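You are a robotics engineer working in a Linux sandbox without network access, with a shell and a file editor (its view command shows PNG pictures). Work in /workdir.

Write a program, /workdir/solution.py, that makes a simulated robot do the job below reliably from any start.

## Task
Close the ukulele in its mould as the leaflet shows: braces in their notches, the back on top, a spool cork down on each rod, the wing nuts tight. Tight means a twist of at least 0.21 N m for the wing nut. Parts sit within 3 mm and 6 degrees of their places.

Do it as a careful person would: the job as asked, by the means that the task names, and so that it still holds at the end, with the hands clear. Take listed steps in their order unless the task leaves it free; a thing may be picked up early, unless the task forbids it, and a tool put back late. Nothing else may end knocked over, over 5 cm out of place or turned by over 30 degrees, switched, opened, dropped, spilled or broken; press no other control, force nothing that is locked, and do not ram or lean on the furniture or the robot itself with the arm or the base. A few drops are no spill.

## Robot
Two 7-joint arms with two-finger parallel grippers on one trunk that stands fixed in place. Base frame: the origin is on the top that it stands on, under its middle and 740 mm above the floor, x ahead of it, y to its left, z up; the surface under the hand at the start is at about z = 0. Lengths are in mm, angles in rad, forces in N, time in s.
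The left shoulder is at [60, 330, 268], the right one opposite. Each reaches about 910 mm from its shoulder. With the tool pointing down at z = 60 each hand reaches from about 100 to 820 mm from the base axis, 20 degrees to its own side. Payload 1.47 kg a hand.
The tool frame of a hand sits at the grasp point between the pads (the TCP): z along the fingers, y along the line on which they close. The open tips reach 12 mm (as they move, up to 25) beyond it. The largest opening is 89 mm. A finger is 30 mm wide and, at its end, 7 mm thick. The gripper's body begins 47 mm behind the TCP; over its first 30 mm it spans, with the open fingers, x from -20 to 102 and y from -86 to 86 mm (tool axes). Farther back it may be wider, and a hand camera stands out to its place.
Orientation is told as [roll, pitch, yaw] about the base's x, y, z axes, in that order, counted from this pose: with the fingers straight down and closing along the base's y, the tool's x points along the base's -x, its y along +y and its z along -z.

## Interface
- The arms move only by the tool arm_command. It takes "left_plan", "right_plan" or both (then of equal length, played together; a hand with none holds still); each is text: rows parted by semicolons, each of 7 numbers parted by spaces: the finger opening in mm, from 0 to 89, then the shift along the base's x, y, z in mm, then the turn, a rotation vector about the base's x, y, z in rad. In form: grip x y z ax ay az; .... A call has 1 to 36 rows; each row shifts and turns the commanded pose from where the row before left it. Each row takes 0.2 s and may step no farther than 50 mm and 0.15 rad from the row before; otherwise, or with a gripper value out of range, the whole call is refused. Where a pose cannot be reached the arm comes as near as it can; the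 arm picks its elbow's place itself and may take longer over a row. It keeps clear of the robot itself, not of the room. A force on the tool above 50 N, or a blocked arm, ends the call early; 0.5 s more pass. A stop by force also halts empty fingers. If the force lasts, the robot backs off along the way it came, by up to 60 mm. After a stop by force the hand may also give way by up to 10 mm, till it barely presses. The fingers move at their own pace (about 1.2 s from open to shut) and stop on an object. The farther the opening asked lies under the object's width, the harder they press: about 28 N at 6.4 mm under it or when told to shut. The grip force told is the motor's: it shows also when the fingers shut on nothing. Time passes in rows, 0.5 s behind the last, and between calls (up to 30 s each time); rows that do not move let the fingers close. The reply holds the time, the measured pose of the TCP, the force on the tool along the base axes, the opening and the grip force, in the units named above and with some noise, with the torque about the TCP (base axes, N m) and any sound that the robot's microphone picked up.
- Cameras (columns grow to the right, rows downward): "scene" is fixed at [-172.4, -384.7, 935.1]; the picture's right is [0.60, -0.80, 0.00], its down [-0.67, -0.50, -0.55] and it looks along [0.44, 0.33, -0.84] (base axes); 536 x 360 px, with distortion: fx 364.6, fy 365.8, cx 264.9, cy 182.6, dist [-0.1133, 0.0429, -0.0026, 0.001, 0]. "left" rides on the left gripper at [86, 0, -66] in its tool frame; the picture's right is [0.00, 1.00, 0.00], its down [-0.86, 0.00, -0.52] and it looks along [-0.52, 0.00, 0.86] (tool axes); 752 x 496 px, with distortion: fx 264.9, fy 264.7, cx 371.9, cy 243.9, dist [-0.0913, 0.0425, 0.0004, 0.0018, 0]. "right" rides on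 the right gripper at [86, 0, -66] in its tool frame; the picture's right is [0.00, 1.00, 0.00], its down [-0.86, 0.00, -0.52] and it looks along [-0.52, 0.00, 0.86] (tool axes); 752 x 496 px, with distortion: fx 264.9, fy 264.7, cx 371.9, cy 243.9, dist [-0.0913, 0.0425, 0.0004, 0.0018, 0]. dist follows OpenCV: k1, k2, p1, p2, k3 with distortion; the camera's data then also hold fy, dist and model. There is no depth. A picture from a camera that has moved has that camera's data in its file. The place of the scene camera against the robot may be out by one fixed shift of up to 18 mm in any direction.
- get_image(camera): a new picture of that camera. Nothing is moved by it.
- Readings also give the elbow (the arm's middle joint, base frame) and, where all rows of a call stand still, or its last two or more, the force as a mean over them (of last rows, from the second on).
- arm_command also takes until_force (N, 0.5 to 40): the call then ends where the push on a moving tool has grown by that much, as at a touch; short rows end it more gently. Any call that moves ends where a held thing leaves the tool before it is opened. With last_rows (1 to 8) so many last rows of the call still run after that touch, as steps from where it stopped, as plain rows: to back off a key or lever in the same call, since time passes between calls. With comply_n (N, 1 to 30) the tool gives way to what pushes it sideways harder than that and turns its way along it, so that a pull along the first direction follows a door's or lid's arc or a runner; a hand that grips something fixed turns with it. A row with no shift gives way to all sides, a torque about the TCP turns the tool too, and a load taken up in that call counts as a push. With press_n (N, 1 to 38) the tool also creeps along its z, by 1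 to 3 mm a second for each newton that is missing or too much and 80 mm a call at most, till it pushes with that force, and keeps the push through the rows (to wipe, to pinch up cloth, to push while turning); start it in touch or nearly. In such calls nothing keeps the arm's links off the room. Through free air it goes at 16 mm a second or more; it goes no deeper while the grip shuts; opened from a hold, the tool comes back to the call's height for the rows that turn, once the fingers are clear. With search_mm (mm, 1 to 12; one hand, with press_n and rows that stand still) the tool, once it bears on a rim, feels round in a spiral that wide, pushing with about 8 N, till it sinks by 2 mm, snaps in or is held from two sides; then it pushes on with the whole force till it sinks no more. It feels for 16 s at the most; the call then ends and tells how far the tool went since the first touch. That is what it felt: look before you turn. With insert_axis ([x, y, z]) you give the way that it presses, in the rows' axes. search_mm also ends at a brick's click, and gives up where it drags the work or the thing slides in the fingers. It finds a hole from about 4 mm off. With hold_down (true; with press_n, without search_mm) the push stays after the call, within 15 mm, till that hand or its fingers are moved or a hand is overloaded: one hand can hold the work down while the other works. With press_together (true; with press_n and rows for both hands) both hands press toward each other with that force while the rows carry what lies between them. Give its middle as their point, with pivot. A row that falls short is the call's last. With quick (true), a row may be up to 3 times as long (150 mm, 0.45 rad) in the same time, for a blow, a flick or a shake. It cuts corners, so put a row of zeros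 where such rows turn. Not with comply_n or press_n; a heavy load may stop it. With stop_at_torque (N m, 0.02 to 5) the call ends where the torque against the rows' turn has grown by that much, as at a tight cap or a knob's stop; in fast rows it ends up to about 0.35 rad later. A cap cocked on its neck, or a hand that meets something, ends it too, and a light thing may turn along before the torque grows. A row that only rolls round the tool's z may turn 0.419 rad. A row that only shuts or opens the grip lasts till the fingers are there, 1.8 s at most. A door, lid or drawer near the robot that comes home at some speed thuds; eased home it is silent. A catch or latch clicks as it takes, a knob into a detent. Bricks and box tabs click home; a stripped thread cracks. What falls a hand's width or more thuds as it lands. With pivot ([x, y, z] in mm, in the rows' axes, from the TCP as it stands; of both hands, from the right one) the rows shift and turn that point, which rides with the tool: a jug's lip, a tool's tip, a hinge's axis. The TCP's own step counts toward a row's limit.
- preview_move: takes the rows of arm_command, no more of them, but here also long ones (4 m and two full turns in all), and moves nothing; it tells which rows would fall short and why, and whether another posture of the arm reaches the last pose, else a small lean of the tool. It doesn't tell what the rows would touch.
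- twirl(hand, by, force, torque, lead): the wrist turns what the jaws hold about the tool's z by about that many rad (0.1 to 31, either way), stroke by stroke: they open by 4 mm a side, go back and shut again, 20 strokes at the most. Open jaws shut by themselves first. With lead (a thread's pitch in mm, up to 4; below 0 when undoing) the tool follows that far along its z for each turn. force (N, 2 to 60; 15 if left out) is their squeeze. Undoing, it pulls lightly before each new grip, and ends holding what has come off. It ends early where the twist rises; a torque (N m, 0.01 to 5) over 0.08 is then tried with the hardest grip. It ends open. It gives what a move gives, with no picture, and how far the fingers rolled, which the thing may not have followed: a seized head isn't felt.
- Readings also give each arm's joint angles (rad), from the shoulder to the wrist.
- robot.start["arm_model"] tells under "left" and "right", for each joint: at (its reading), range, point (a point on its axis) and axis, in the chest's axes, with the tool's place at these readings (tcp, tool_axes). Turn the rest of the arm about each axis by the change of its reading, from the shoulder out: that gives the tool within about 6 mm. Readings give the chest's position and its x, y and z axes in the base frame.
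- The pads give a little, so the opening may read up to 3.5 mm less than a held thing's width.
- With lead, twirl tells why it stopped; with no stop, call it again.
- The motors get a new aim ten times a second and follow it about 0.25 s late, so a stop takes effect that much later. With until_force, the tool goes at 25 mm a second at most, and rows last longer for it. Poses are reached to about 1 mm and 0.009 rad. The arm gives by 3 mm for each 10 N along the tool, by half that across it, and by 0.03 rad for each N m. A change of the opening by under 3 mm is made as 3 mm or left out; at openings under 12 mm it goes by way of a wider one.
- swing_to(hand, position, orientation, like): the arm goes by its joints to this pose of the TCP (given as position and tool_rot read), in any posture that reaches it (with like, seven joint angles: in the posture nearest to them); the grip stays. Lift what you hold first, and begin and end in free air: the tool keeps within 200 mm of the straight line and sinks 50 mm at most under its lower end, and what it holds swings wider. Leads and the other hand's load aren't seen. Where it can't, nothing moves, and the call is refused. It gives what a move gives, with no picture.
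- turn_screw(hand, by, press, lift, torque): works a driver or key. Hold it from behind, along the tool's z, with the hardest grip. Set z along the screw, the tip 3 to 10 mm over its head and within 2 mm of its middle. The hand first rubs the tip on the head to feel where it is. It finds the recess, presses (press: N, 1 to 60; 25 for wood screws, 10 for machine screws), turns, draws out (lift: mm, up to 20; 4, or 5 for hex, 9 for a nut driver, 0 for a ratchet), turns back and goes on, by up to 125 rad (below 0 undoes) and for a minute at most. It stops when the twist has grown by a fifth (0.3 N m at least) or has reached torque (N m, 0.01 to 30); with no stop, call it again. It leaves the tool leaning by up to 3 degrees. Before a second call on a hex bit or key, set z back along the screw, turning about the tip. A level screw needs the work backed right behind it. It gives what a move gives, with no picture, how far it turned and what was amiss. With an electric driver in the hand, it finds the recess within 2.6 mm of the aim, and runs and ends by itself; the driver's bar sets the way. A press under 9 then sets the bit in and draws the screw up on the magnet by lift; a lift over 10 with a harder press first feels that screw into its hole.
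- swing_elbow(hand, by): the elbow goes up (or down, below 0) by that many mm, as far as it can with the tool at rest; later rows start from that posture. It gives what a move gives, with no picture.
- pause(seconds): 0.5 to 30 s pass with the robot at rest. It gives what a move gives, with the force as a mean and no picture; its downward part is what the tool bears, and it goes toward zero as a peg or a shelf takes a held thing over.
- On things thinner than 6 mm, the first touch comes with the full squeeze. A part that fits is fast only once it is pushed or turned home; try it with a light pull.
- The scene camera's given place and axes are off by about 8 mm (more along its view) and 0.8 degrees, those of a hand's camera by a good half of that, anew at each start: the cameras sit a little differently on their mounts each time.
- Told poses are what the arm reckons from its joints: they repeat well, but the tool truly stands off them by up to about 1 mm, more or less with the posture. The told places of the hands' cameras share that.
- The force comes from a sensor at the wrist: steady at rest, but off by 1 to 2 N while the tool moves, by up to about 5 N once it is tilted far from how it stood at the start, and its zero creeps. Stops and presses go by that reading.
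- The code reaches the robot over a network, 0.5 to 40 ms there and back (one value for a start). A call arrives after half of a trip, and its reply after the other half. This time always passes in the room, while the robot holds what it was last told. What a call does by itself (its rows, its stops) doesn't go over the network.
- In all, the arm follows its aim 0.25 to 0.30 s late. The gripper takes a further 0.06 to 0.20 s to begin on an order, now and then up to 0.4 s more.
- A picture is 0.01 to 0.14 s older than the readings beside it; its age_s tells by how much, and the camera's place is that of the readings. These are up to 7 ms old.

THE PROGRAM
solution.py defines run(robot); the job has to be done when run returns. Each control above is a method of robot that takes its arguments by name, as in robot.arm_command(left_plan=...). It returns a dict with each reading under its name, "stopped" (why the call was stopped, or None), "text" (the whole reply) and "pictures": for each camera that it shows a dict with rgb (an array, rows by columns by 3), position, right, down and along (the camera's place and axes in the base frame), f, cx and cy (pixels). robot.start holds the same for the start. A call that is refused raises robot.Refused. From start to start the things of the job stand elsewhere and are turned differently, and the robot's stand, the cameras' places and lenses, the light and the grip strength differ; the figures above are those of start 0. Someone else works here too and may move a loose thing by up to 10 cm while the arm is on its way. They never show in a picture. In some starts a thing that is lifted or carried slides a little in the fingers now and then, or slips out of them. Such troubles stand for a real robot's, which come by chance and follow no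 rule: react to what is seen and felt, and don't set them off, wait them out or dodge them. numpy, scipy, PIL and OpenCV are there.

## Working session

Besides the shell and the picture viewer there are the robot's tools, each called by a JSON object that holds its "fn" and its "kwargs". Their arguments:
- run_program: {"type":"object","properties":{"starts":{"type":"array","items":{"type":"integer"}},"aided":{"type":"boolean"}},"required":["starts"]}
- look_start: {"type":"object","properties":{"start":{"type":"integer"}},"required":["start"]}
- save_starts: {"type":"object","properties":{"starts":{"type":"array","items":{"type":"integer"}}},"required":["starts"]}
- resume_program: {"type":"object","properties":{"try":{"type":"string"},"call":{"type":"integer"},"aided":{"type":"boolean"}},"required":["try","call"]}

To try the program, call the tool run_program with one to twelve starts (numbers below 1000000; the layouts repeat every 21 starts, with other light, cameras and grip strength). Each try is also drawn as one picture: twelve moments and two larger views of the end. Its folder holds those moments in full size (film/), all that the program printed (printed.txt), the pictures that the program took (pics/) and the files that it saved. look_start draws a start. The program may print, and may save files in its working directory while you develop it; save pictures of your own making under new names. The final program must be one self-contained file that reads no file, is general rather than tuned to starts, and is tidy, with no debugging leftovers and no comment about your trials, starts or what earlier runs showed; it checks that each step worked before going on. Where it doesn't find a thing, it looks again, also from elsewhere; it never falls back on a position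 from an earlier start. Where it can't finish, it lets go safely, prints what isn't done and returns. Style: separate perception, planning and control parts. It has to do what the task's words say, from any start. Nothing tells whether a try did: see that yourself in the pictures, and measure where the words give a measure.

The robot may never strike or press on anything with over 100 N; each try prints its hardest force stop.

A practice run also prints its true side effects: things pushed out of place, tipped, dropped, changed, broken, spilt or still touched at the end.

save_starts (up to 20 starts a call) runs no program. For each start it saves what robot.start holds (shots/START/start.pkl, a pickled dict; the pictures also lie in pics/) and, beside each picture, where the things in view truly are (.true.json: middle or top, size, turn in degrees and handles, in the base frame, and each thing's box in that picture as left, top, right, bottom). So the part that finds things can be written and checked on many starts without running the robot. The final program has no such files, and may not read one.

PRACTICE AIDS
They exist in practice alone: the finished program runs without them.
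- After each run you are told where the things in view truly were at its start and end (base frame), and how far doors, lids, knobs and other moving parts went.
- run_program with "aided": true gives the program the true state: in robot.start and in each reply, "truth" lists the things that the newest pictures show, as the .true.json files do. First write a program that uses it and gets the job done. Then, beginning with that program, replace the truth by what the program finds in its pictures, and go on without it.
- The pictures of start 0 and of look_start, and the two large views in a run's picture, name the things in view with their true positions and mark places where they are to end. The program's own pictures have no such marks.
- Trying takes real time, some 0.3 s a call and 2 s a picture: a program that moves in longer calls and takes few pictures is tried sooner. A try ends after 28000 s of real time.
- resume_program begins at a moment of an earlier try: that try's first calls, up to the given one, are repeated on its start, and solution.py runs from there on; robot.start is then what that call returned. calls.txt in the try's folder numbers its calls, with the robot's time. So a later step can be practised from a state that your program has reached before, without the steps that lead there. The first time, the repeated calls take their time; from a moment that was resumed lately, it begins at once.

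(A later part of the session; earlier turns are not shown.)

```bash
cd /workdir && cat src/55_bench.py src/60_space.py src/62_views.py
```

```text
# ======================================================================================
# Perception: the bench
# ======================================================================================

LEVELS = np.array([5, 9, 15, 20, 28, 38, 50, 62, 73, 84, 98, 114, 132, 155, 180, 205, 235, 275, 2000], np.float32)
TALLEST, WALL = LEVELS[-2:]


class Bench:
    """A map of how high things may stand. Each line of sight that ends on the mat proves its way free."""

    def __init__(self, shoulders, robot_balls):
        self.grid = Grid((-250, -900), (900, 1100), 2.5)
        self.carved = np.full(self.grid.shape, TALLEST)
        self.mat_views = np.zeros(self.grid.shape, np.uint8)
        self.robot_room = np.concatenate([circle(ball[3] + 30, count=8) + ball[:3] for ball in robot_balls]
                                         + [corners((0, 520), (-450, 450), (0,))])
        for middle, radius, height in ([(s, 230, 155) for s in shoulders] + [(s, 85, 0) for s in shoulders]
                                       + [(CAMERA_POST[0], 65, 0)]):
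            self.lower(circle(radius) + middle[:3], height)

    def cells(self, points):
        return (np.asarray(points)[:, 1::-1] - self.grid.low[::-1]) / self.grid.step

    def mask(self, polygon, margin=0.0):
        mask = np.zeros(self.grid.shape, np.uint8)
        cv2.fillPoly(mask, [np.rint(self.cells(polygon) * 16).astype(np.int32)], 1, shift=4)
        size = 2 * round(margin / self.grid.step) + 1
        return cv2.dilate(mask, cv2.getStructuringElement(cv2.MORPH_ELLIPSE, (size, size))) > 0

    def lower(self, polygon, height):
        mask = self.mask(polygon)
        self.carved[mask] = np.minimum(self.carved[mask], height)

    def carve(self, picture):
        ground = picture.sample(picture.mat, picture.project(self.grid.at(0)), cv2.BORDER_CONSTANT)
        self.mat_views = cv2.add(self.mat_views, self.clear_sight(place(picture.pose), ground))

    def clear_sight(self, eye, ground):
        """Lowers the map to the lines of sight from an eye to the cells where it sees the ground."""
        ground = cv2.erode(ground * (norm(self.grid.xy - eye[:2]) < 1.8 * eye[2]), np.ones((2, 2), np.uint8))
        foot = self.cells(eye[None])[0]
        for z in np.r_[0, LEVELS[LEVELS < min(eye[2] - 40, TALLEST)]]:
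            scale = 1 - z / eye[2]
            free = cv2.warpAffine(ground * 255, np.c_[scale * np.eye(2), (1 - scale) * foot], ground.shape[::-1])
            self.carved[(free > 200) & (self.carved > z)] = z
        return ground

    def mat_outline(self):
        seen = cv2.morphologyEx((self.mat_views > 0).astype(np.uint8), cv2.MORPH_OPEN, np.ones((3, 3), np.uint8))
        _, labels, stats, _ = cv2.connectedComponentsWithStats(seen)
        areas = stats[1:, cv2.CC_STAT_AREA]
        large = np.r_[False, areas > 0.1 * areas.max(initial=0)][labels]
        return convex_outline(np.vstack([self.grid.at(0)[large], circle(10)]))

    def take_out(self, part, pictures):
        """Clears a part's own lump from the map; from now on its model stands for it."""
        for polygon, _ in footprints(part):
            mask = self.mask(polygon, 5)
            self.carved[mask] = 0
            for picture in pictures if part.kind is BACK else ():
                flat = mask & (picture.likeness(BACK.colour, self.grid.at(0))[0] > 0.5)
                self.clear_sight(place(picture.pose), flat.astype(np.uint8))

    def heights(self, mould, parts):
        """The map with the walls, the mould and the given parts in it.

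        The bench stands against walls ahead and on the right; it is open behind and adjoins another on the left."""
        mat = self.mat_outline()
        heights = self.carved.copy()
        if mould is not None:
            heights[self.mask(convex_outline(carry(mould, BOARD)), 5)] = 0
        heights = cv2.morphologyEx(heights, cv2.MORPH_OPEN, np.ones((3, 3), np.uint8))
        heights[self.grid.xy[..., 0] < mat[:, 0].min() + 10] = 0
        room = convex_outline(np.vstack([mat, mat - 500 * X, mat + 420 * Y, self.robot_room]))
        heights[~self.mask(room)] = WALL
        stamps = [stamp for part in parts for stamp in footprints(part)]
        if mould is not None:
            heights[self.mask(convex_outline(carry(mould, BOARD * (0.99, 0.993, 1))))] = BOARD_TOP
            heights[self.mask(carry(mould, body_line(3, 0)))] = RIM
            heights[self.mask(carry(mould, body_line(-11, 0)))] = BODY_FLOOR
            stamps += [(carry(mould, solid), top) for solid, top in MOULD_FITTINGS]
        for polygon, top in stamps:
            mask = self.mask(polygon)
            heights[mask] = np.maximum(heights[mask], top)
        return heights


def convex_outline(points):
    return points[cv2.convexHull(points[:, :2].astype(np.float32), returnPoints=False)[:, 0]]


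def footprints(part):
    """Outlines from above, each with its height, that cover a part."""
    shape = part.kind.shape
    outlines = [convex_outline(carry(part.pose, solid)) for solid in shape.solids + shape.covers]
    outlines += [carry(part.pose, line) for line, _ in shape.lines if not shape.solids]
    tops = [carry(part.pose, points)[:, 2].max() for points in shape.solids + shape.covers + [l for l, _ in shape.lines]]
    return list(zip(outlines, tops))


# ======================================================================================
# Planning: free space and arm motions
# ======================================================================================

class Space:
    """Distances to the things on the bench, from a map of their heights."""

    def __init__(self, grid, heights):
        self.grid = grid
        self.sideways = np.stack([
            np.maximum(cv2.distanceTransform((heights <= below).astype(np.uint8), cv2.DIST_L2, 5).clip(0, 500) - 0.5, 0)
            for below in np.r_[0, LEVELS[:-1]]], -1) * grid.step

    def clearance(self, points):
        above = np.maximum(points[..., 2:] - LEVELS, 0)
        return np.sqrt((self.sideways[self.grid.cell(points)] ** 2 + above ** 2).min(-1))


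def ball_gaps(a, a_radii, b, b_radii):
    """The narrowest gap between two sets of balls."""
    squares = dot(a, a)[..., :, None] + dot(b, b)[..., None, :] - 2 * a @ transposed(b)
    return (np.sqrt(np.maximum(squares, 0)) - a_radii[:, None] - b_radii).min((-1, -2))


class Mover:
    """Plans collision-free motions for one arm while the other one stands still."""

    SWING_MARGIN = 22.0
    JOINT_WEIGHTS = np.array([1.0, 1.0, 1.0, 0.8, 0.6, 0.6, 0.3])

    def __init__(self, arm, joints, space, other_balls):
        self.arm, self.joints, self.space = arm, joints, space
        self.others = np.vstack([CAMERA_POST, other_balls])

    def tool_gap(self, T, balls):
        """The gap between balls that ride on the tool and the things on the bench."""
        points = balls[:, :3] @ transposed(T[..., :3, :3]) + T[..., None, :3, 3]
        above_bench = np.where(balls[:, 3] > BLADE, points[..., 2], np.inf)
        return (np.minimum(self.space.clearance(points), above_bench) - balls[:, 3]).min(-1)

    def arm_gap(self, q, balls):
        """The gap between the arm's links and the bench, and between the robot's parts."""
        middles, T = self.arm.balls(q)
        radii, link = ARM_BALLS[:, 4], self.arm.ball_links
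        tool = balls[:, :3] @ transposed(T[..., :3, :3]) + T[..., None, :3, 3]
        moving, low, high = link > 1, link <= 2, link >= 5
        everything = np.concatenate([middles[..., moving, :], tool], -2)
        front = np.concatenate([middles[..., high, :], tool], -2)
        return np.min([
            (np.minimum(self.space.clearance(middles[..., moving, :]), middles[..., moving, 2]) - radii[moving]).min(-1),
            ball_gaps(everything, np.r_[radii[moving], balls[:, 3]], self.others[:, :3], self.others[:, 3]),
            ball_gaps(front, np.r_[radii[high], balls[:, 3]], middles[..., low, :], radii[low]),
            ball_gaps(tool, balls[:, 3], middles[..., link == 3, :], radii[link == 3]),
            ball_gaps(tool, balls[:, 3], middles[..., link == 5, :], radii[link == 5]) + 15], 0)

    def gap(self, q, balls):
        return np.minimum(self.arm_gap(q, balls), self.tool_gap(self.arm.forward(q), balls))

    def travel(self, q0, q1):
        return norm((q1 - q0) * self.JOINT_WEIGHTS)

    def awkwardness(self, q):
        """Low for postures with the elbow up, the wrist unflipped and the joints off their limits."""
        elbow = self.arm.balls(q)[0][..., 13, 2]
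        room = np.minimum(q - self.arm.limits[:, 0], self.arm.limits[:, 1] - q)
        return (0.6 * abs(q[..., 2]) + 0.5 * abs(q[..., 4]) + (565 - elbow) / 250
                + 3 * np.maximum(0.4 - room, 0).sum(-1))

    def postures(self, poses, balls, roll=0.0, margin=10.0):
        """The postures at the first pose from which the arm can follow all poses, best first.

        At the last pose the wrist must also be free to roll on by the given angle."""
        q = cost = None
        for T in reversed(poses):
            options = self.arm.postures(T)
            if q is None and roll:
                options = options[abs(options[:, 6] + roll) < self.arm.limits[6, 1] - 0.25]
            own = self.awkwardness(options) / len(poses)
            if q is not None and len(options):
                jumps = abs(options[:, None] - q).max(-1)
                own = own + np.where(jumps < 0.6, cost + 0.5 * jumps, np.inf).min(1)
            best = np.argsort(own)[:60]
            best = best[np.isfinite(own[best])]
            if not len(best):
                return np.zeros((0, 7)), np.zeros(0)
            gap = self.arm_gap(options[best], balls)
            keep = gap > margin
            q, cost = options[best][keep], (own[best] + np.maximum(30 - gap, 0) / 30)[keep]
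            if not len(q):
                break
        order = np.argsort(cost)
        return q[order], cost[order]

    def swing_is_free(self, q0, q1, balls, margin):
        share = np.linspace(0, 1, 3 + int(self.travel(q0, q1) / 0.04))[:, None]
        q = q0 + share * (q1 - q0)
        path = self.arm.forward(q)[:, :3, 3]
        off_line = norm(path - path[0] - share * (path[-1] - path[0])).max()
        sink = min(path[0, 2], path[-1, 2]) - path[:, 2].min()
        if off_line > 170 or sink > 35:
            return False
        return bool((self.gap(q[1:-1:4], balls) > margin).all() and (self.gap(q[1:-1], balls) > margin).all())

    def route(self, q0, q1, balls, rng, direct=True):
        """Postures that lead from q0 to q1 by swings of the joints, or None (a lazy road map)."""
        margin = min(self.SWING_MARGIN, self.gap(np.array([q0, q1]), balls).min() - 2)
        if direct and self.swing_is_free(q0, q1, balls, margin):
            return [q1]
        for spread in (0.15, 0.35, 0.7, 1.0):
            share = np.clip(rng.random((250, 1)) + spread * rng.normal(size=(250, 7)) / 2, 0, 1)
            q = q0 + share * (q1 - q0) + spread * rng.normal(size=(250, 7)) * (0.7, 1, 0.7, 1, 0.7, 1, 0.3)
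            q = np.clip(q, self.arm.limits[:, 0] + 0.2, self.arm.limits[:, 1] - 0.2)
            q = np.vstack([q0, q1, q[(self.gap(q, balls) > self.SWING_MARGIN + 10) & (abs(q[:, 5]) > 0.15)]])
            lengths = self.travel(q, q[:, None]) ** 1.5 + 1.0
            lengths[0, 1] = lengths[1, 0] = np.inf
            proven = set()
            for _ in range(250):
                before = dijkstra(lengths, indices=1, return_predecessors=True)[1]
                if before[0] < 0:
                    break
                path = [0]
                while path[-1] != 1:
                    path.append(before[path[-1]])
                for a, b in zip(path, path[1:]):
                    if (a, b) not in proven and not self.swing_is_free(q[a], q[b], balls, margin):
                        lengths[a, b] = lengths[b, a] = np.inf
                        break
                    proven.add((a, b))
                else:
                    return list(q[path[1:]])
        return None


# ======================================================================================
# Planning: where to look from, and where to wait
# ======================================================================================

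def viewing(eye, target, yaw):
    """The tool pose that has the camera at the eye, with the clear part of its picture on the target."""
    sight = unit(np.asarray(target, float) - eye)
    T = pose(R=spin(unit(np.cross(sight, Z)), math.acos(-sight[2]))) @ tool_pose((0, 0, 0), yaw, 0.26)
    return shift(*(eye - carry(T, place(CAMERA_IN_TOOL)))) @ T


def views_of(target, eye, yaw):
    """Tool poses that show a target, each with a cost for how far it strays from the wanted eye and yaw."""
    steps = [(0, 0, 0), (0, 0, 90)] + [step for radius in (70, 150, 260) for step in circle(radius, count=6)]
    return [(norm(np.array(step)) / 120 + abs(turned) / 1.5, viewing(np.add(eye, step), target, yaw + turned))
            for step in steps for turned in np.radians((0, 40, -40, 90, -90, 180))]


def survey_plan(mould, again):
    """Targets, eyes and yaws that cover the bench around the mould; they differ each time.

    The first time some views look in from outside, over the things that stand around."""
    height, aside, yaw = (430, 0, 0.0) if not again else (350, 100 * (again % 2), 0.9 * again)
    views = []
    for row, y in enumerate(range(aside - 420, aside + 421, 210)):
        columns = [(-220, yaw + math.pi / 2 * (-1) ** row), (60, yaw)] + [(230, yaw)] * (y < -100)
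        views += [((x, y, 0), (x - 40 * (x > 100), y, height), turned) for x, turned in columns[::(-1) ** row]]
    if not again:
        views.insert(0, ((0, -600, 0), (0, -660, 400), 0))
        views.insert(7, ((290, -130, 0), (330, -130, 410), math.pi))
        views += [((40, 560, 0), (40, 620, 400), 0), ((290, 170, 0), (330, 170, 410), math.pi)]
    return [(place(mould) + target, place(mould) + eye, turned) for target, eye, turned in views]


def waiting_postures(mover):
    """Postures with the hand drawn in, all round the arm's foot."""
    found = []
    for radius, azimuth in itertools.product((260, 380), np.radians(range(-150, 180, 30))):
        where = shift(*mover.arm.points[0]) @ turn(Z, azimuth) @ shift(radius, 0, 130)
        found += list(mover.postures([tool_pose(place(where), azimuth + math.pi)], OPEN_TOOL)[0][:1])
    return np.array(found).reshape(-1, 7)
```

```bash
cd /workdir && cat src/64_grasps.py src/66_moves.py
```

```text
# ======================================================================================
# Planning: grasps
# ======================================================================================

STAND_UP = 1.08  # the pitch at which a part that was taken lying is put down, so that it falls upright


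@dataclass(eq=False)
class Grasp:
    """The tool's pose in a part's frame, the part's width there, and the opening to come with.

    Its use tells what it is good for besides carrying: to 'seat' the part, to 'stand' it up, or to
    'pass' it to the other hand. A cramped one has a finger so near the board that it goes by feel."""
    tool: np.ndarray
    width: float
    opening: float
    cost: float
    use: str = 'carry'
    cramped: bool = False


def pinch(x, y, low, yaw, pitch, width):
    """The tool pose whose finger tips, shut on that width, meet over (x, y) and end at the height low."""
    lean, toward_corner = tool_pose((0, 0, 0), yaw, pitch), np.clip(pitch * 30, -11, 11)
    tip = carry(lean, (-toward_corner, 0, finger_reach(width)))
    return shift(*((x, y, low + (15 - abs(toward_corner)) * abs(math.sin(pitch))) - tip)) @ lean


@functools.cache
def grasps_of(kind, rest):
    """The ways to take a part that lies in one of its rests."""
    found, quarter = [], math.pi / 2
    upright, leaning, steep = (0,), (0.15, 0.3, -0.15, -0.3), (0.55, -0.5, 0.8)
    any_pitch = upright + leaning + steep

    def add(use, x, y, low, yaws, pitches, width, rooms, cost=0.0):
        for yaw, pitch, (rank, room) in itertools.product(yaws, pitches, enumerate(rooms)):
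            tool = inverse(kind.rests[rest]) @ pinch(x, y, low, yaw, pitch, width)
            found.append(Grasp(tool, width, round(width + room), cost + 2.5 * abs(pitch) + 0.3 * rank, use))

    if kind in BRACES:
        end = kind.length / 2
        for x, (low, cost) in itertools.product((0, 12, -12, end - 30, 30 - end, end - 12, 12 - end),
                                                ((1.5, 0), (4, 1)) if rest else ((3, 0), (6.5, 0.6))):
            if rest:
                add('pass' if abs(x) > 14 else 'carry', x, 0, low, (0, math.pi), any_pitch, 13, (17, 9), cost + 0.5)
            else:
                add('seat' if abs(x) < 15 else 'carry', x, 0, low, (0, math.pi), upright + leaning, 7, (17, 9), cost + abs(x) / 30)
                add('carry', x, 0, low, (0, math.pi), steep, 7, (17, 9), cost + abs(x) / 30)
    elif kind is BACK:
        add('seat', 0, -8.5, 8, (quarter, -quarter), any_pitch, 22, (22,))
    elif kind is SPOOL:
        add('seat', 0, 0, 4, (0,), upright + leaning + steep[:2], 37, (18, 10))
        add('carry', 0, 0, 4, (0,), steep[2:], 37, (18, 10))
    elif not rest:
        add('seat', 0, 0, 11, (0, math.pi), upright, 2.6, (19,))
        add('carry', 0, 0, 10, (0, math.pi), leaning + steep, 2.6, (19,))
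        add('carry', 0, 0, 7, (quarter, -quarter), any_pitch, 32.6, (14,), 0.5)
    else:
        add('stand', 0, -12, 1.3, (quarter,), upright, 32.6, (14, 9))
        add('carry', 0, 0, 1.3, (0, math.pi), any_pitch, 16.8, (14, 9), 0.3)
        for yaw in np.radians(range(0, 360, 10)):
            points = carry(turn(Z, -yaw) @ kind.rests[rest], kind.points)
            a, b = points[points[:, 1].argmin()], points[points[:, 1].argmax()]
            width, skew = b[1] - a[1], abs(b[0] - a[0])
            for slack in (0, 1, -1) if skew < 0.65 * width else ():
                x, y, _ = carry(turn(Z, yaw), (a + b) / 2 + slack * (12.5 - skew / 2) * X)
                add('carry', x, y, 1.3, (yaw,), any_pitch if not slack else upright + leaning, width, (14, 9),
                    0.2 + 2 * skew / width + 0.3 * abs(slack))
    return found


def cramped_grasps(part, floor):
    """Pinches of a brace that lies along a low edge: one finger goes down hard by its side, as far as it can."""
    width, height = (13, 7) if part.rest else (7, 13)
    end, found, gap = part.kind.length / 2, [], 0.8
    for x, side in itertools.product((end - 3, 3 - end), (1, -1)):
        soles = [corners((x - 15, x + 15), side * np.array(span), (0,))
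                 for span in ((width / 2 + gap, width / 2 + gap + 7), (-width / 2 - 15, -width / 2 - 8))]
        soles = [carry(part.spot, sole[abs(sole[:, 0]) < end]) for sole in soles]
        top = carry(part.spot, (x, 0, height))[2]
        depth = min(top - floor.height(np.vstack(soles)).max(), height - 1.5, 7)
        if depth > -1 and floor.height(carry(part.spot, [(x, side * (width / 2 + d), 0) for d in range(4, 16)])).any():
            for yaw, pitch, lean in itertools.product((0, math.pi), (0, 0.3, -0.3, 0.55, -0.5), (0, 0.15, 0.3)):
                edge = shift(0, side * (width / 2 + gap), height - max(depth, 3))
                tool = edge @ turn(X, side * lean) @ shift(0, -side * (width + 9) / 2) @ pinch(x, 0, 0, yaw, pitch, width)
                cost = 3.5 - depth / 3 + (2.5 + max(0, 6 - depth)) * abs(pitch) + 3 * lean
                found.append(Grasp(inverse(part.kind.rests[part.rest]) @ tool, width, width + 9, cost,
                                   'pass' if part.rest else 'carry', cramped=True))
    return found


@functools.cache
def receiving_grasps(kind, given):
    """The ways in which the other hand can take a brace by its sides, that is held by its edges."""
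    given_x = place(given.tool)[0]
    x = given_x - math.copysign(46, given_x) if abs(given_x) < 46 else 0
    return [Grasp(turn(X, flip) @ shift(z=-6.5) @ pinch(x, 0, 3, yaw, 0, 7), 7, 30, 0)
            for flip in (0, math.pi) for yaw in (0, math.pi)]


def part_balls(part):
    """Balls that cover a part."""
    points = part.kind.points
    if part.kind in BRACES:
        points = np.linspace(-X, X, 15) * part.kind.length / 2
    elif len(points) > 30:
        points = points[::len(points) // 24]
    return np.c_[carry(part.pose, points), np.full(len(points), BLADE if part.kind in BRACES else 2)]


def laden_balls(kind, grasp, opening):
    return np.vstack([tool_balls(opening), part_balls(Part(kind, inverse(grasp.tool)))])


def is_like(A, B):
    offset, rotation = difference(A, B)
    return norm(offset) < 25 and norm(rotation) < 0.25


# ======================================================================================
# Planning: moves of parts
# ======================================================================================

@dataclass(eq=False)
class Reach:
    """A pose of an arm's tool, the shift from there to where it comes in, and its posture at that point."""
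    arm: Arm
    pose: np.ndarray
    approach: np.ndarray
    joints: np.ndarray
    cost: float


@dataclass(eq=False)
class Delivery:
    """Where a held part goes: into a seat, down on the bench as the part `laid`, or to the other hand's move."""
    reach: Reach
    cost: float
    seat: Seat = None
    laid: Part = None
    passed: 'Move' = None


@dataclass(eq=False)
class Move:
    """Taking a part and delivering it."""
    part: Part
    grasp: Grasp
    reach: Reach
    delivery: Delivery
    cost: float


def cheapest(options, work_out, patience, most=200):
    """Works out options, each with its least cost, from the cheapest on, till some have worked."""
    found = []
    for least, option in sorted(options, key=lambda option: option[0])[:most]:
        if not np.isfinite(least) or len(found) >= patience or any(least > result.cost for result in found):
            break
        result = work_out(least, option)
        if result is not None:
            found.append(result)
    return min(found, key=lambda result: result.cost, default=None)


class Planner:
    """Chooses the hand, the grasp and the postures that bring a part toward one of the open seats."""

    RELAY_COST = 3.0

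    def __init__(self, movers, mould, floor, seats, on_mat, shunned):
        self.movers, self.mould, self.floor, self.seats, self.shunned = movers, mould, floor, seats, shunned
        self.space = movers[0].space
        self.fixed = np.unique(np.vstack([mover.others for mover in movers]), axis=0)
        self.depots = self.open_spots(on_mat)
        for name in ('into_seat', 'onto_bench', 'to_other_hand', 'from_depot'):
            setattr(self, name, functools.cache(getattr(self, name)))

    def open_spots(self, on_mat):
        """Frames on the mat, well apart, with much room round them, and a cost for each."""
        spots = around(place(self.mould), 450, 10).at(0).reshape(-1, 3)
        spots = spots[on_mat(spots) & (spots[:, 0] > 60)]
        room, high_room = self.space.clearance(spots + Z), self.space.clearance(spots + 60 * Z)
        from_robot = np.min([norm(spots[:, :2] - foot[:2]) - radius for foot, radius in
                             [(CAMERA_POST[0], 130)] + [(mover.arm.points[0], 260) for mover in self.movers]], 0)
        costs = (np.maximum(55 - room, 0) / 25 + np.maximum(120 - high_room, 0) / 60 + np.maximum(-from_robot, 0) / 40
                 + norm(spots - place(self.mould)) / 1000)
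        kept = []
        for i in np.argsort(np.where(room > 32, costs, np.inf))[:1500]:
            if room[i] > 32 and len(kept) < 24 and all(norm(spots[i] - spots[j]) > 40 for j in kept):
                kept.append(i)
        return [(costs[i], pose(spots[i]) @ turn(Z, yaw)) for i in kept for yaw in np.radians(range(0, 360, 30))]

    def tightness(self, poses, opening, blades=True):
        """A cost for little room round the tool at each pose; infinite where there is none."""
        balls, gap = tool_balls(opening), self.movers[0].tool_gap
        body = balls[balls[:, 3] > BLADE]
        middles = body[:, :3] @ transposed(poses[:, :3, :3]) + poses[:, None, :3, 3]
        body = np.minimum(gap(poses, body), ball_gaps(middles, body[:, 3], self.fixed[:, :3], self.fixed[:, 3]) - 6)
        tips = gap(poses, balls[balls[:, 3] <= BLADE]) if blades else 5
        cost = np.interp(body, (-2, 6, 25), (5, 1.5, 0)) + np.interp(tips, (0.3, 1.5, 4), (2, 0.7, 0))
        return np.where((body > -2) & (tips > 0.3), cost, np.inf)

    def reach(self, mover, T, balls, cost, roll=0.0):
        """The best way for an arm to come straight down to a pose, or None."""
        hovers = np.array([90, 130, 180, 240, 300])
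        gaps = np.minimum(mover.tool_gap(np.array([shift(z=z) @ T for z in hovers]), balls), 26)
        for hover in sorted({hovers[gaps.argmax()], hovers[0]}, reverse=True):
            path = [shift(z=z) @ T for z in np.linspace(hover, 0, 2 + hover // 60)]
            postures, costs = mover.postures(path, balls, roll)
            if len(costs):
                costs = costs + 0.05 * mover.travel(mover.joints, postures) + (26 - gaps[hovers == hover][0]) / 10
                costs = costs + sum(2 for tried in self.shunned if tried.arm is mover.arm and is_like(tried.pose, T))
                return Reach(mover.arm, T, hover * Z, postures[costs.argmin()], cost + costs.min())
        return None

    def into_seat(self, mover, kind, grasp):
        """The best seat for a part in that grasp. Over a nut's seat the tool needs room for half a turn."""
        rolls = np.linspace(0, math.pi, 7) if kind is NUT else np.zeros(1)
        options = []
        for seat in self.seats:
            for yaw in seat.yaws if seat.kind is kind else ():
                T = self.mould @ seat.pose @ turn(Z, yaw) @ grasp.tool
                poses = np.array([shift(z=-12 * (kind is NUT)) @ T @ turn(Z, roll) for roll in rolls])
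                cost = self.tightness(poses, max(grasp.opening, 42 * (kind is NUT)), blades=kind is not NUT).max()
                options.append((cost + np.maximum(norm(place(T) - mover.arm.points[0]) - 450, 0) / 300, (seat, T)))

        def work_out(cost, option):
            reach = self.reach(mover, option[1], laden_balls(kind, grasp, grasp.width), cost, rolls[-1])
            return reach and Delivery(reach, reach.cost, seat=option[0])

        return cheapest(options, work_out, 8)

    def from_depot(self, kind, rest, index, relays):
        return self.move(Part(kind, self.depots[index][1] @ kind.rests[rest], rest), relays, patience=2)

    def onto_bench(self, mover, kind, rest, grasp, relays):
        """The best open spot to put a part down on, from which it can go on with so many more relays."""
        touching = kind.rests[rest]
        if grasp.use == 'stand':
            rest, rim = 0, kind.shape.solids[0][:, 1].max()
            touching = shift(0, -rim) @ turn(X, math.pi / 2 - STAND_UP) @ shift(0, rim) @ kind.rests[0]
        outline = part_balls(Part(kind, kind.rests[rest]))[:, :3] * (1, 1, 0)
        costs, frames = (np.array(column) for column in zip(*self.depots))
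        room = self.space.clearance(outline @ transposed(frames[:, :3, :3]) + frames[:, None, :3, 3]).min(1)
        poses = frames @ touching @ grasp.tool
        wrist = norm((poses[:, :3, 3] - 200 * poses[:, :3, 2] - mover.arm.points[0])[:, :2])
        costs = (costs + np.where(room > 15, np.maximum(35 - room, 0) / 20, np.inf) + abs(wrist - 380) / 250
                 + self.tightness(poses, grasp.opening))

        def work_out(cost, index):
            reach = self.reach(mover, poses[index], laden_balls(kind, grasp, grasp.width), cost)
            onward = reach and self.from_depot(kind, rest, index, relays)
            return onward and Delivery(reach, reach.cost / 2 + onward.cost + self.RELAY_COST, laid=onward.part)

        return cheapest(zip(costs, range(len(costs))), work_out, 3, 60)

    def to_other_hand(self, mover, kind, grasp):
        """Where both hands can meet, each leaning away from the other, to pass a brace on."""
        other = self.movers[mover is self.movers[0]]
        balls, options = laden_balls(kind, grasp, grasp.width), []
        for spot, yaw, taken in itertools.product(corners((220, 300, 380), range(-160, 161, 80), (140, 210, 290)),
                                                  (0, math.pi), receiving_grasps(kind, grasp)):
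            for roll in np.radians((45, 135, 225, 315)):
                T = pose(spot) @ turn(Z, yaw) @ turn(X, roll)
                ways = [(T @ g.tool)[:3, 2] * (1, np.sign(m.arm.points[0, 1]), 1) for g, m in ((grasp, mover), (taken, other))]
                if np.max(ways, 0)[1:].max() < 0:
                    cost = spot[2] / 200 + abs(spot[1]) / 200 + np.maximum(60 - self.space.clearance(spot * (1, 1, 0)), 0) / 60
                    options.append((cost, (T, taken)))

        def work_out(cost, option):
            T, taken = option
            if min(mover.tool_gap(T @ grasp.tool, balls), mover.tool_gap(T @ taken.tool, OPEN_TOOL)) < 30:
                return None
            postures, costs = mover.postures([T @ grasp.tool], balls, margin=25)
            if not len(costs):
                return None
            offer = Reach(mover.arm, T @ grasp.tool, np.zeros(3), postures[0], cost + costs[0])
            beside = Mover(other.arm, other.joints, self.space, mover.arm.all_balls(offer.joints, tool_balls(grasp.width)))
            postures, costs = beside.postures([T @ taken.tool @ shift(z=-z) for z in (80, 40, 0)],
                                              tool_balls(taken.opening), margin=4)
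            onward = len(costs) and self.onto_bench(other, kind, 0, taken, 0)
            if not onward:
                return None
            reach = Reach(other.arm, T @ taken.tool, -80 * (T @ taken.tool)[:3, 2], postures[0], costs[0])
            passed = Move(Part(kind, T), taken, reach, onward, reach.cost + onward.cost)
            return Delivery(offer, offer.cost + passed.cost, passed=passed)

        return cheapest(options, work_out, 3)

    def deliver(self, mover, part, grasp, relays):
        """The best delivery for a part in a grasp; with relays it is put down so many times on its way."""
        if not relays:
            return self.into_seat(mover, part.kind, grasp)
        if relays == 1 and grasp.use == 'pass':
            return self.to_other_hand(mover, part.kind, grasp)
        return self.onto_bench(mover, part.kind, part.rest, grasp, relays - 1)

    def move(self, part, relays, patience=5):
        """The best move for a part, with so many relays, or None."""
        uses = ({'seat'} if not relays else {'stand', 'pass'} if relays == 1 and part.rest else {'seat', 'carry', 'pass'})
        grasps = [grasp for grasp in grasps_of(part.kind, part.rest) if grasp.use in uses]
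        if relays and part.kind in BRACES:
            grasps += cramped_grasps(part, self.floor)
        yaws = np.radians(range(0, 360, 15)) if part.kind is SPOOL and not part.rest else [0]
        options = []
        for (opening, cramped), group in itertools.groupby(sorted(grasps, key=lambda g: (g.opening, g.cramped)),
                                                           key=lambda g: (g.opening, g.cramped)):
            group = list(itertools.product(group, yaws))
            poses = np.array([part.pose @ turn(Z, yaw) @ grasp.tool for grasp, yaw in group])
            costs = self.tightness(shift(z=8 * cramped) @ poses, opening, blades=not cramped)
            options += [(grasp.cost + cost, (mover, grasp, T))
                        for (grasp, _), T, cost in zip(group, poses, costs) for mover in self.movers
                        if norm(place(T) - 200 * T[:3, 2] - mover.arm.points[0]) < 760]

        def work_out(cost, option):
            mover, grasp, T = option
            reach = self.reach(mover, T, laden_balls(part.kind, grasp, grasp.opening), cost)
            delivery = reach and self.deliver(mover, part, grasp, relays)
            return delivery and Move(part, grasp, reach, delivery, reach.cost + delivery.cost)

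        return cheapest(options, work_out, 2 if relays else patience)

    def best_move(self, parts):
        """The cheapest move for any of the parts, or None. More relays are tried only if that is dear."""
        best = None
        for relays in range(3):
            for part in parts:
                if best is None or best.cost > 2.5 + (self.RELAY_COST + 2) * relays:
                    move = self.move(part, relays)
                    if move is not None and (best is None or move.cost < best.cost):
                        best = move
        return best
```

```bash
cd /workdir && cat src/70_hand.py src/75_rig.py
```

```text
# ======================================================================================
# Control: one hand
# ======================================================================================

class Trouble(Exception):
    """A step went otherwise than planned."""


class Hand:
    """One arm with its gripper and its camera. A held part has its pose in the tool frame."""

    def __init__(self, robot, name, readings):
        self.robot, self.name, self.readings = robot, name, readings
        chest = pose(readings['chest position'], np.array(readings['chest axes']).T)
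        self.arm = Arm(readings['arm_model'][name], chest, mirrored=name == 'left')
        self.camera = Camera(inverse(self.told_pose) @ told_pose(readings['pictures'][name]))
        self.grip = FULLY_OPEN
        self.held = None

    def reading(self, name):
        return np.array(self.readings[f'{self.name}_{name}'])

    @property
    def told_pose(self):
        roll, pitch, yaw = self.reading('tool_rot')
        return tool_pose(self.reading('position'), yaw, pitch, roll)

    @property
    def pose(self):
        return self.camera.frame @ self.told_pose

    @property
    def joints(self):
        return self.reading('joint angles')

    @property
    def opening(self):
        return float(self.reading('opening'))

    @property
    def tool_balls(self):
        return np.vstack([tool_balls(self.opening)] + ([part_balls(self.held)] if self.held else []))

    @property
    def balls(self):
        return self.arm.all_balls(self.joints, self.tool_balls)

    def call(self, control, **arguments):
        """Runs one of the robot's controls; gives why it was stopped, or None."""
        try:
            self.readings.update(getattr(self.robot, control)(**arguments))
        except self.robot.Refused as refusal:
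            raise Trouble(f'{control} was refused: {refusal}') from refusal
        return self.readings['stopped']

    def play(self, rows, **options):
        plan = '; '.join(' '.join(f'{value:.5f}' for value in (self.grip, *row)) for row in rows)
        return self.call('arm_command', **{self.name + '_plan': plan}, **options)

        self.grip = opening
        self.play(np.zeros((1, 6)))

    def glide(self, target, step=30.0, **options):
        """Moves along a straight line, so many mm a row; gives why it was stopped, or None."""
        offset, rotation = difference(self.pose, target)
        count = min(36, 1 + int(max(norm(offset) / step, norm(rotation) / 0.12)))
        return self.play([np.r_[offset, rotation] / count] * count, **options)

    def move_to(self, target, step=30.0, **options):
        """Glides to a pose that has to be reached."""
        stopped = self.glide(target, step, **options)
        offset, rotation = difference(self.pose, target)
        if stopped or norm(offset) > 4 or norm(rotation) > 0.05:
            raise Trouble(f'the {self.name} hand fell short: {stopped}')

    def rise(self, height, step=30.0):
        self.move_to(shift(z=height) @ self.pose, step)

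    def swing(self, joints):
        T = self.arm.forward(joints)
        angles = Rotation.from_matrix((T @ POINTING_DOWN)[:3, :3]).as_euler('xyz')
        stopped = self.call('swing_to', hand=self.name, position=place(T).tolist(), orientation=angles.tolist(),
                            like=joints.tolist())
        if stopped:
            raise Trouble(f'the {self.name} arm was stopped: {stopped}')

    def picture(self, other_balls):
        data = self.robot.get_image(camera=self.name)['pictures'][self.name]
        own_balls = self.balls[:len(ARM_BALLS)][self.arm.ball_links < 5]
        return Picture(data, self.camera, self.opening, np.vstack([CAMERA_POST, own_balls, other_balls]))


# ======================================================================================
# Control: both arms, and looking around
# ======================================================================================

class Rig:
    """Moves the two arms over the bench and keeps what their cameras have found."""

    def __init__(self, robot):
        readings = dict(robot.start)
        self.hands = [Hand(robot, name, readings) for name in ('right', 'left')]
        self.rng = np.random.default_rng(0)
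        self.start_balls = np.vstack([hand.balls for hand in self.hands])
        self.bench = self.blank_bench()
        self.mould = None
        self.parts = []
        self.space = None
        self.update_space()

    def blank_bench(self):
        return Bench([hand.arm.points[0] for hand in self.hands], self.start_balls)

    def update_space(self):
        self.space = Space(self.bench.grid, self.bench.heights(self.mould, self.parts))

    def other(self, hand):
        return self.hands[hand is self.hands[0]]

    def mover(self, hand):
        return Mover(hand.arm, hand.joints, self.space, self.other(hand).balls)

    def lone_mover(self, hand):
        """A mover that counts on the other arm to make way."""
        return Mover(hand.arm, hand.joints, self.space, self.other(hand).balls[:len(ARM_BALLS)][:FIXED_BALLS])

    def swing(self, hand, joints):
        """Swings an arm along a free route; tells whether there was one."""
        for attempt in range(3):
            route = self.mover(hand).route(hand.joints, joints, hand.tool_balls, self.rng, direct=not attempt)
            if route is None:
                return False
            try:
                for q in route:
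                    hand.swing(q)
                return True
            except Trouble:
                if hand.readings['stopped']:
                    raise
        return False

    def make_way(self, hand, balls, wanted):
        """Draws an arm in, so that it keeps the wanted gap to some balls if it can."""
        def gap(q):
            own = hand.arm.all_balls(q, hand.tool_balls)[FIXED_BALLS:]
            return min(wanted, ball_gaps(own[:, :3], own[:, 3], balls[:, :3], balls[:, 3]))

        present = gap(hand.joints)
        if present >= wanted:
            return
        mover = self.mover(hand)
        options = [q for q in waiting_postures(mover) if mover.gap(q, hand.tool_balls) > 35 and gap(q) > present + 5]
        options.sort(key=lambda q: abs(q[0]) / 2 + mover.travel(hand.joints, q) / 4 - gap(q) / 20)
        for q in options[:4]:
            if self.swing(hand, q):
                return

    def go(self, hand, joints, approach=np.zeros(3)):
        """Brings an arm into a posture; the other arm makes way for it and for its approach from there."""
        balls = hand.arm.all_balls(joints, hand.tool_balls)[FIXED_BALLS:]
        needed = [balls, balls - (*approach, 0)]
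        self.make_way(self.other(hand), np.vstack(needed), 70)
        if self.swing(hand, joints):
            return
        on_the_way = [hand.arm.all_balls(q, hand.tool_balls) for q in np.linspace(hand.joints, joints, 6)]
        self.make_way(self.other(hand), np.vstack(needed + on_the_way), 200)
        if not self.swing(hand, joints):
            raise Trouble(f'no way for the {hand.name} arm')

    def look(self, hand):
        return hand.picture(self.other(hand).balls)

    def view(self, hands, target, eye, yaw):
        """Pictures a target from about the given eye, with the first hand that suits; None if none can."""
        best = None
        for rank, hand in enumerate(hands):
            mover, balls = self.lone_mover(hand), hand.tool_balls
            for cost, T in sorted(views_of(target, eye, yaw), key=lambda view: view[0]):
                if best and best[0] < cost + rank + 0.5:
                    break
                if mover.tool_gap(T, balls) > 30:
                    postures, costs = mover.postures([T], balls, margin=25)
                    costs = costs + cost + rank + 0.15 * mover.travel(hand.joints, postures)
                    if len(costs) and (not best or costs.min() < best[0]):
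                        best = costs.min(), hand, postures[costs.argmin()]
        if not best:
            return None
        _, hand, joints = best
        try:
            self.go(hand, joints)
        except Trouble:
            return None
        return self.look(hand)

    def chart(self, picture, pictures):
        if picture is not None:
            pictures.append(picture)
            self.bench.carve(picture)
            self.update_space()

    def find_the_mould(self):
        """First pictures from high up, along the bench until one shows the mould."""
        pictures = []
        for hand in self.hands:
            hand.rise(max(0, TALLEST + 70 - place(hand.pose)[2]))
        for turn_of, y in enumerate((-130, 150, -400, 450, 100, 650)):
            hand = self.hands[turn_of % 2]
            picture = self.view([hand], (300, y, 0), (300, y, 450), 0)
            if picture is not None and not hand.camera.mat_colour.any():
                learn_mat_colour(hand.camera, [picture])
            self.chart(picture, pictures)
            self.mould = find_mould(pictures[-2:]) if turn_of else None
            if self.mould is not None:
                return pictures
        raise Trouble('the mould is not to be seen')

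    def survey(self, again=0):
        """Pictures of the bench all round the mould, each taken by the nearer hand."""
        pictures = []
        for target, eye, yaw in survey_plan(self.mould, again):
            self.chart(self.view(self.hands[::1 if target[1] < 40 else -1], target, eye, yaw), pictures)
        return pictures

    def calibrate(self, pictures):
        """Looks at the mould from all sides to learn how each camera sits, then draws the map anew."""
        reckoned = {}
        for hand in self.hands[::-1]:
            for yaw in np.radians((90, 0, -90, 180)):
                self.chart(self.view([hand], place(self.mould), place(self.mould) + (-30, 0, 300), yaw), pictures)
            own = [picture for picture in pictures if picture.camera is hand.camera]
            learn_mat_colour(hand.camera, own)
            reckoned[hand] = calibrate(hand.camera, own, self.mould)
        self.mould = reckoned[min(self.hands, key=lambda hand: norm(hand.arm.points[0] - place(self.mould)))]
        for hand in self.hands:
            hand.camera.frame = shift(*place(self.mould) - place(reckoned[hand]))
        self.bench = self.blank_bench()
        for picture in pictures:
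            self.bench.carve(picture)

    def on_mat(self, points):
        return within(self.bench.mat_outline()[:, :2], points[:, :2])

    @property
    def floor(self):
        return Floor([(part.points, 4) for part in self.parts if part.kind is BRACE_REST]
                     + [(carry(self.mould, BOARD), BOARD_TOP)])

    def take_stock(self, kind, pictures, grid):
        """Adds the parts of a kind that the pictures show on the mat and that are still missing."""
        mat = self.bench.mask(self.bench.mat_outline())

        def allowed(point):
            off_board = (abs(carry(inverse(self.mould), point)[:2]) > BOARD[-1, :2] - 2).any()
            return off_board and mat[self.bench.grid.cell(point)]

        for part in find_parts(kind, pictures, grid, self.floor, allowed):
            known = [other for other in self.parts if other.kind is part.kind]
            if len(known) < part.kind.count and not any(overlaps(other, part) for other in self.parts):
                self.parts.append(part)
                self.bench.take_out(part, pictures)
        self.update_space()

    @property
    def work_area(self):
        y = place(self.mould)[1]
        return Grid((-60, y - 520), (760, y + 480), 2)

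    def explore(self):
        pictures = self.find_the_mould()
        pictures += self.survey()
        self.calibrate(pictures)
        for kind in (BRACE_REST, BRACES[0], BACK, SPOOL, NUT):
            self.take_stock(kind, pictures, self.work_area)
```

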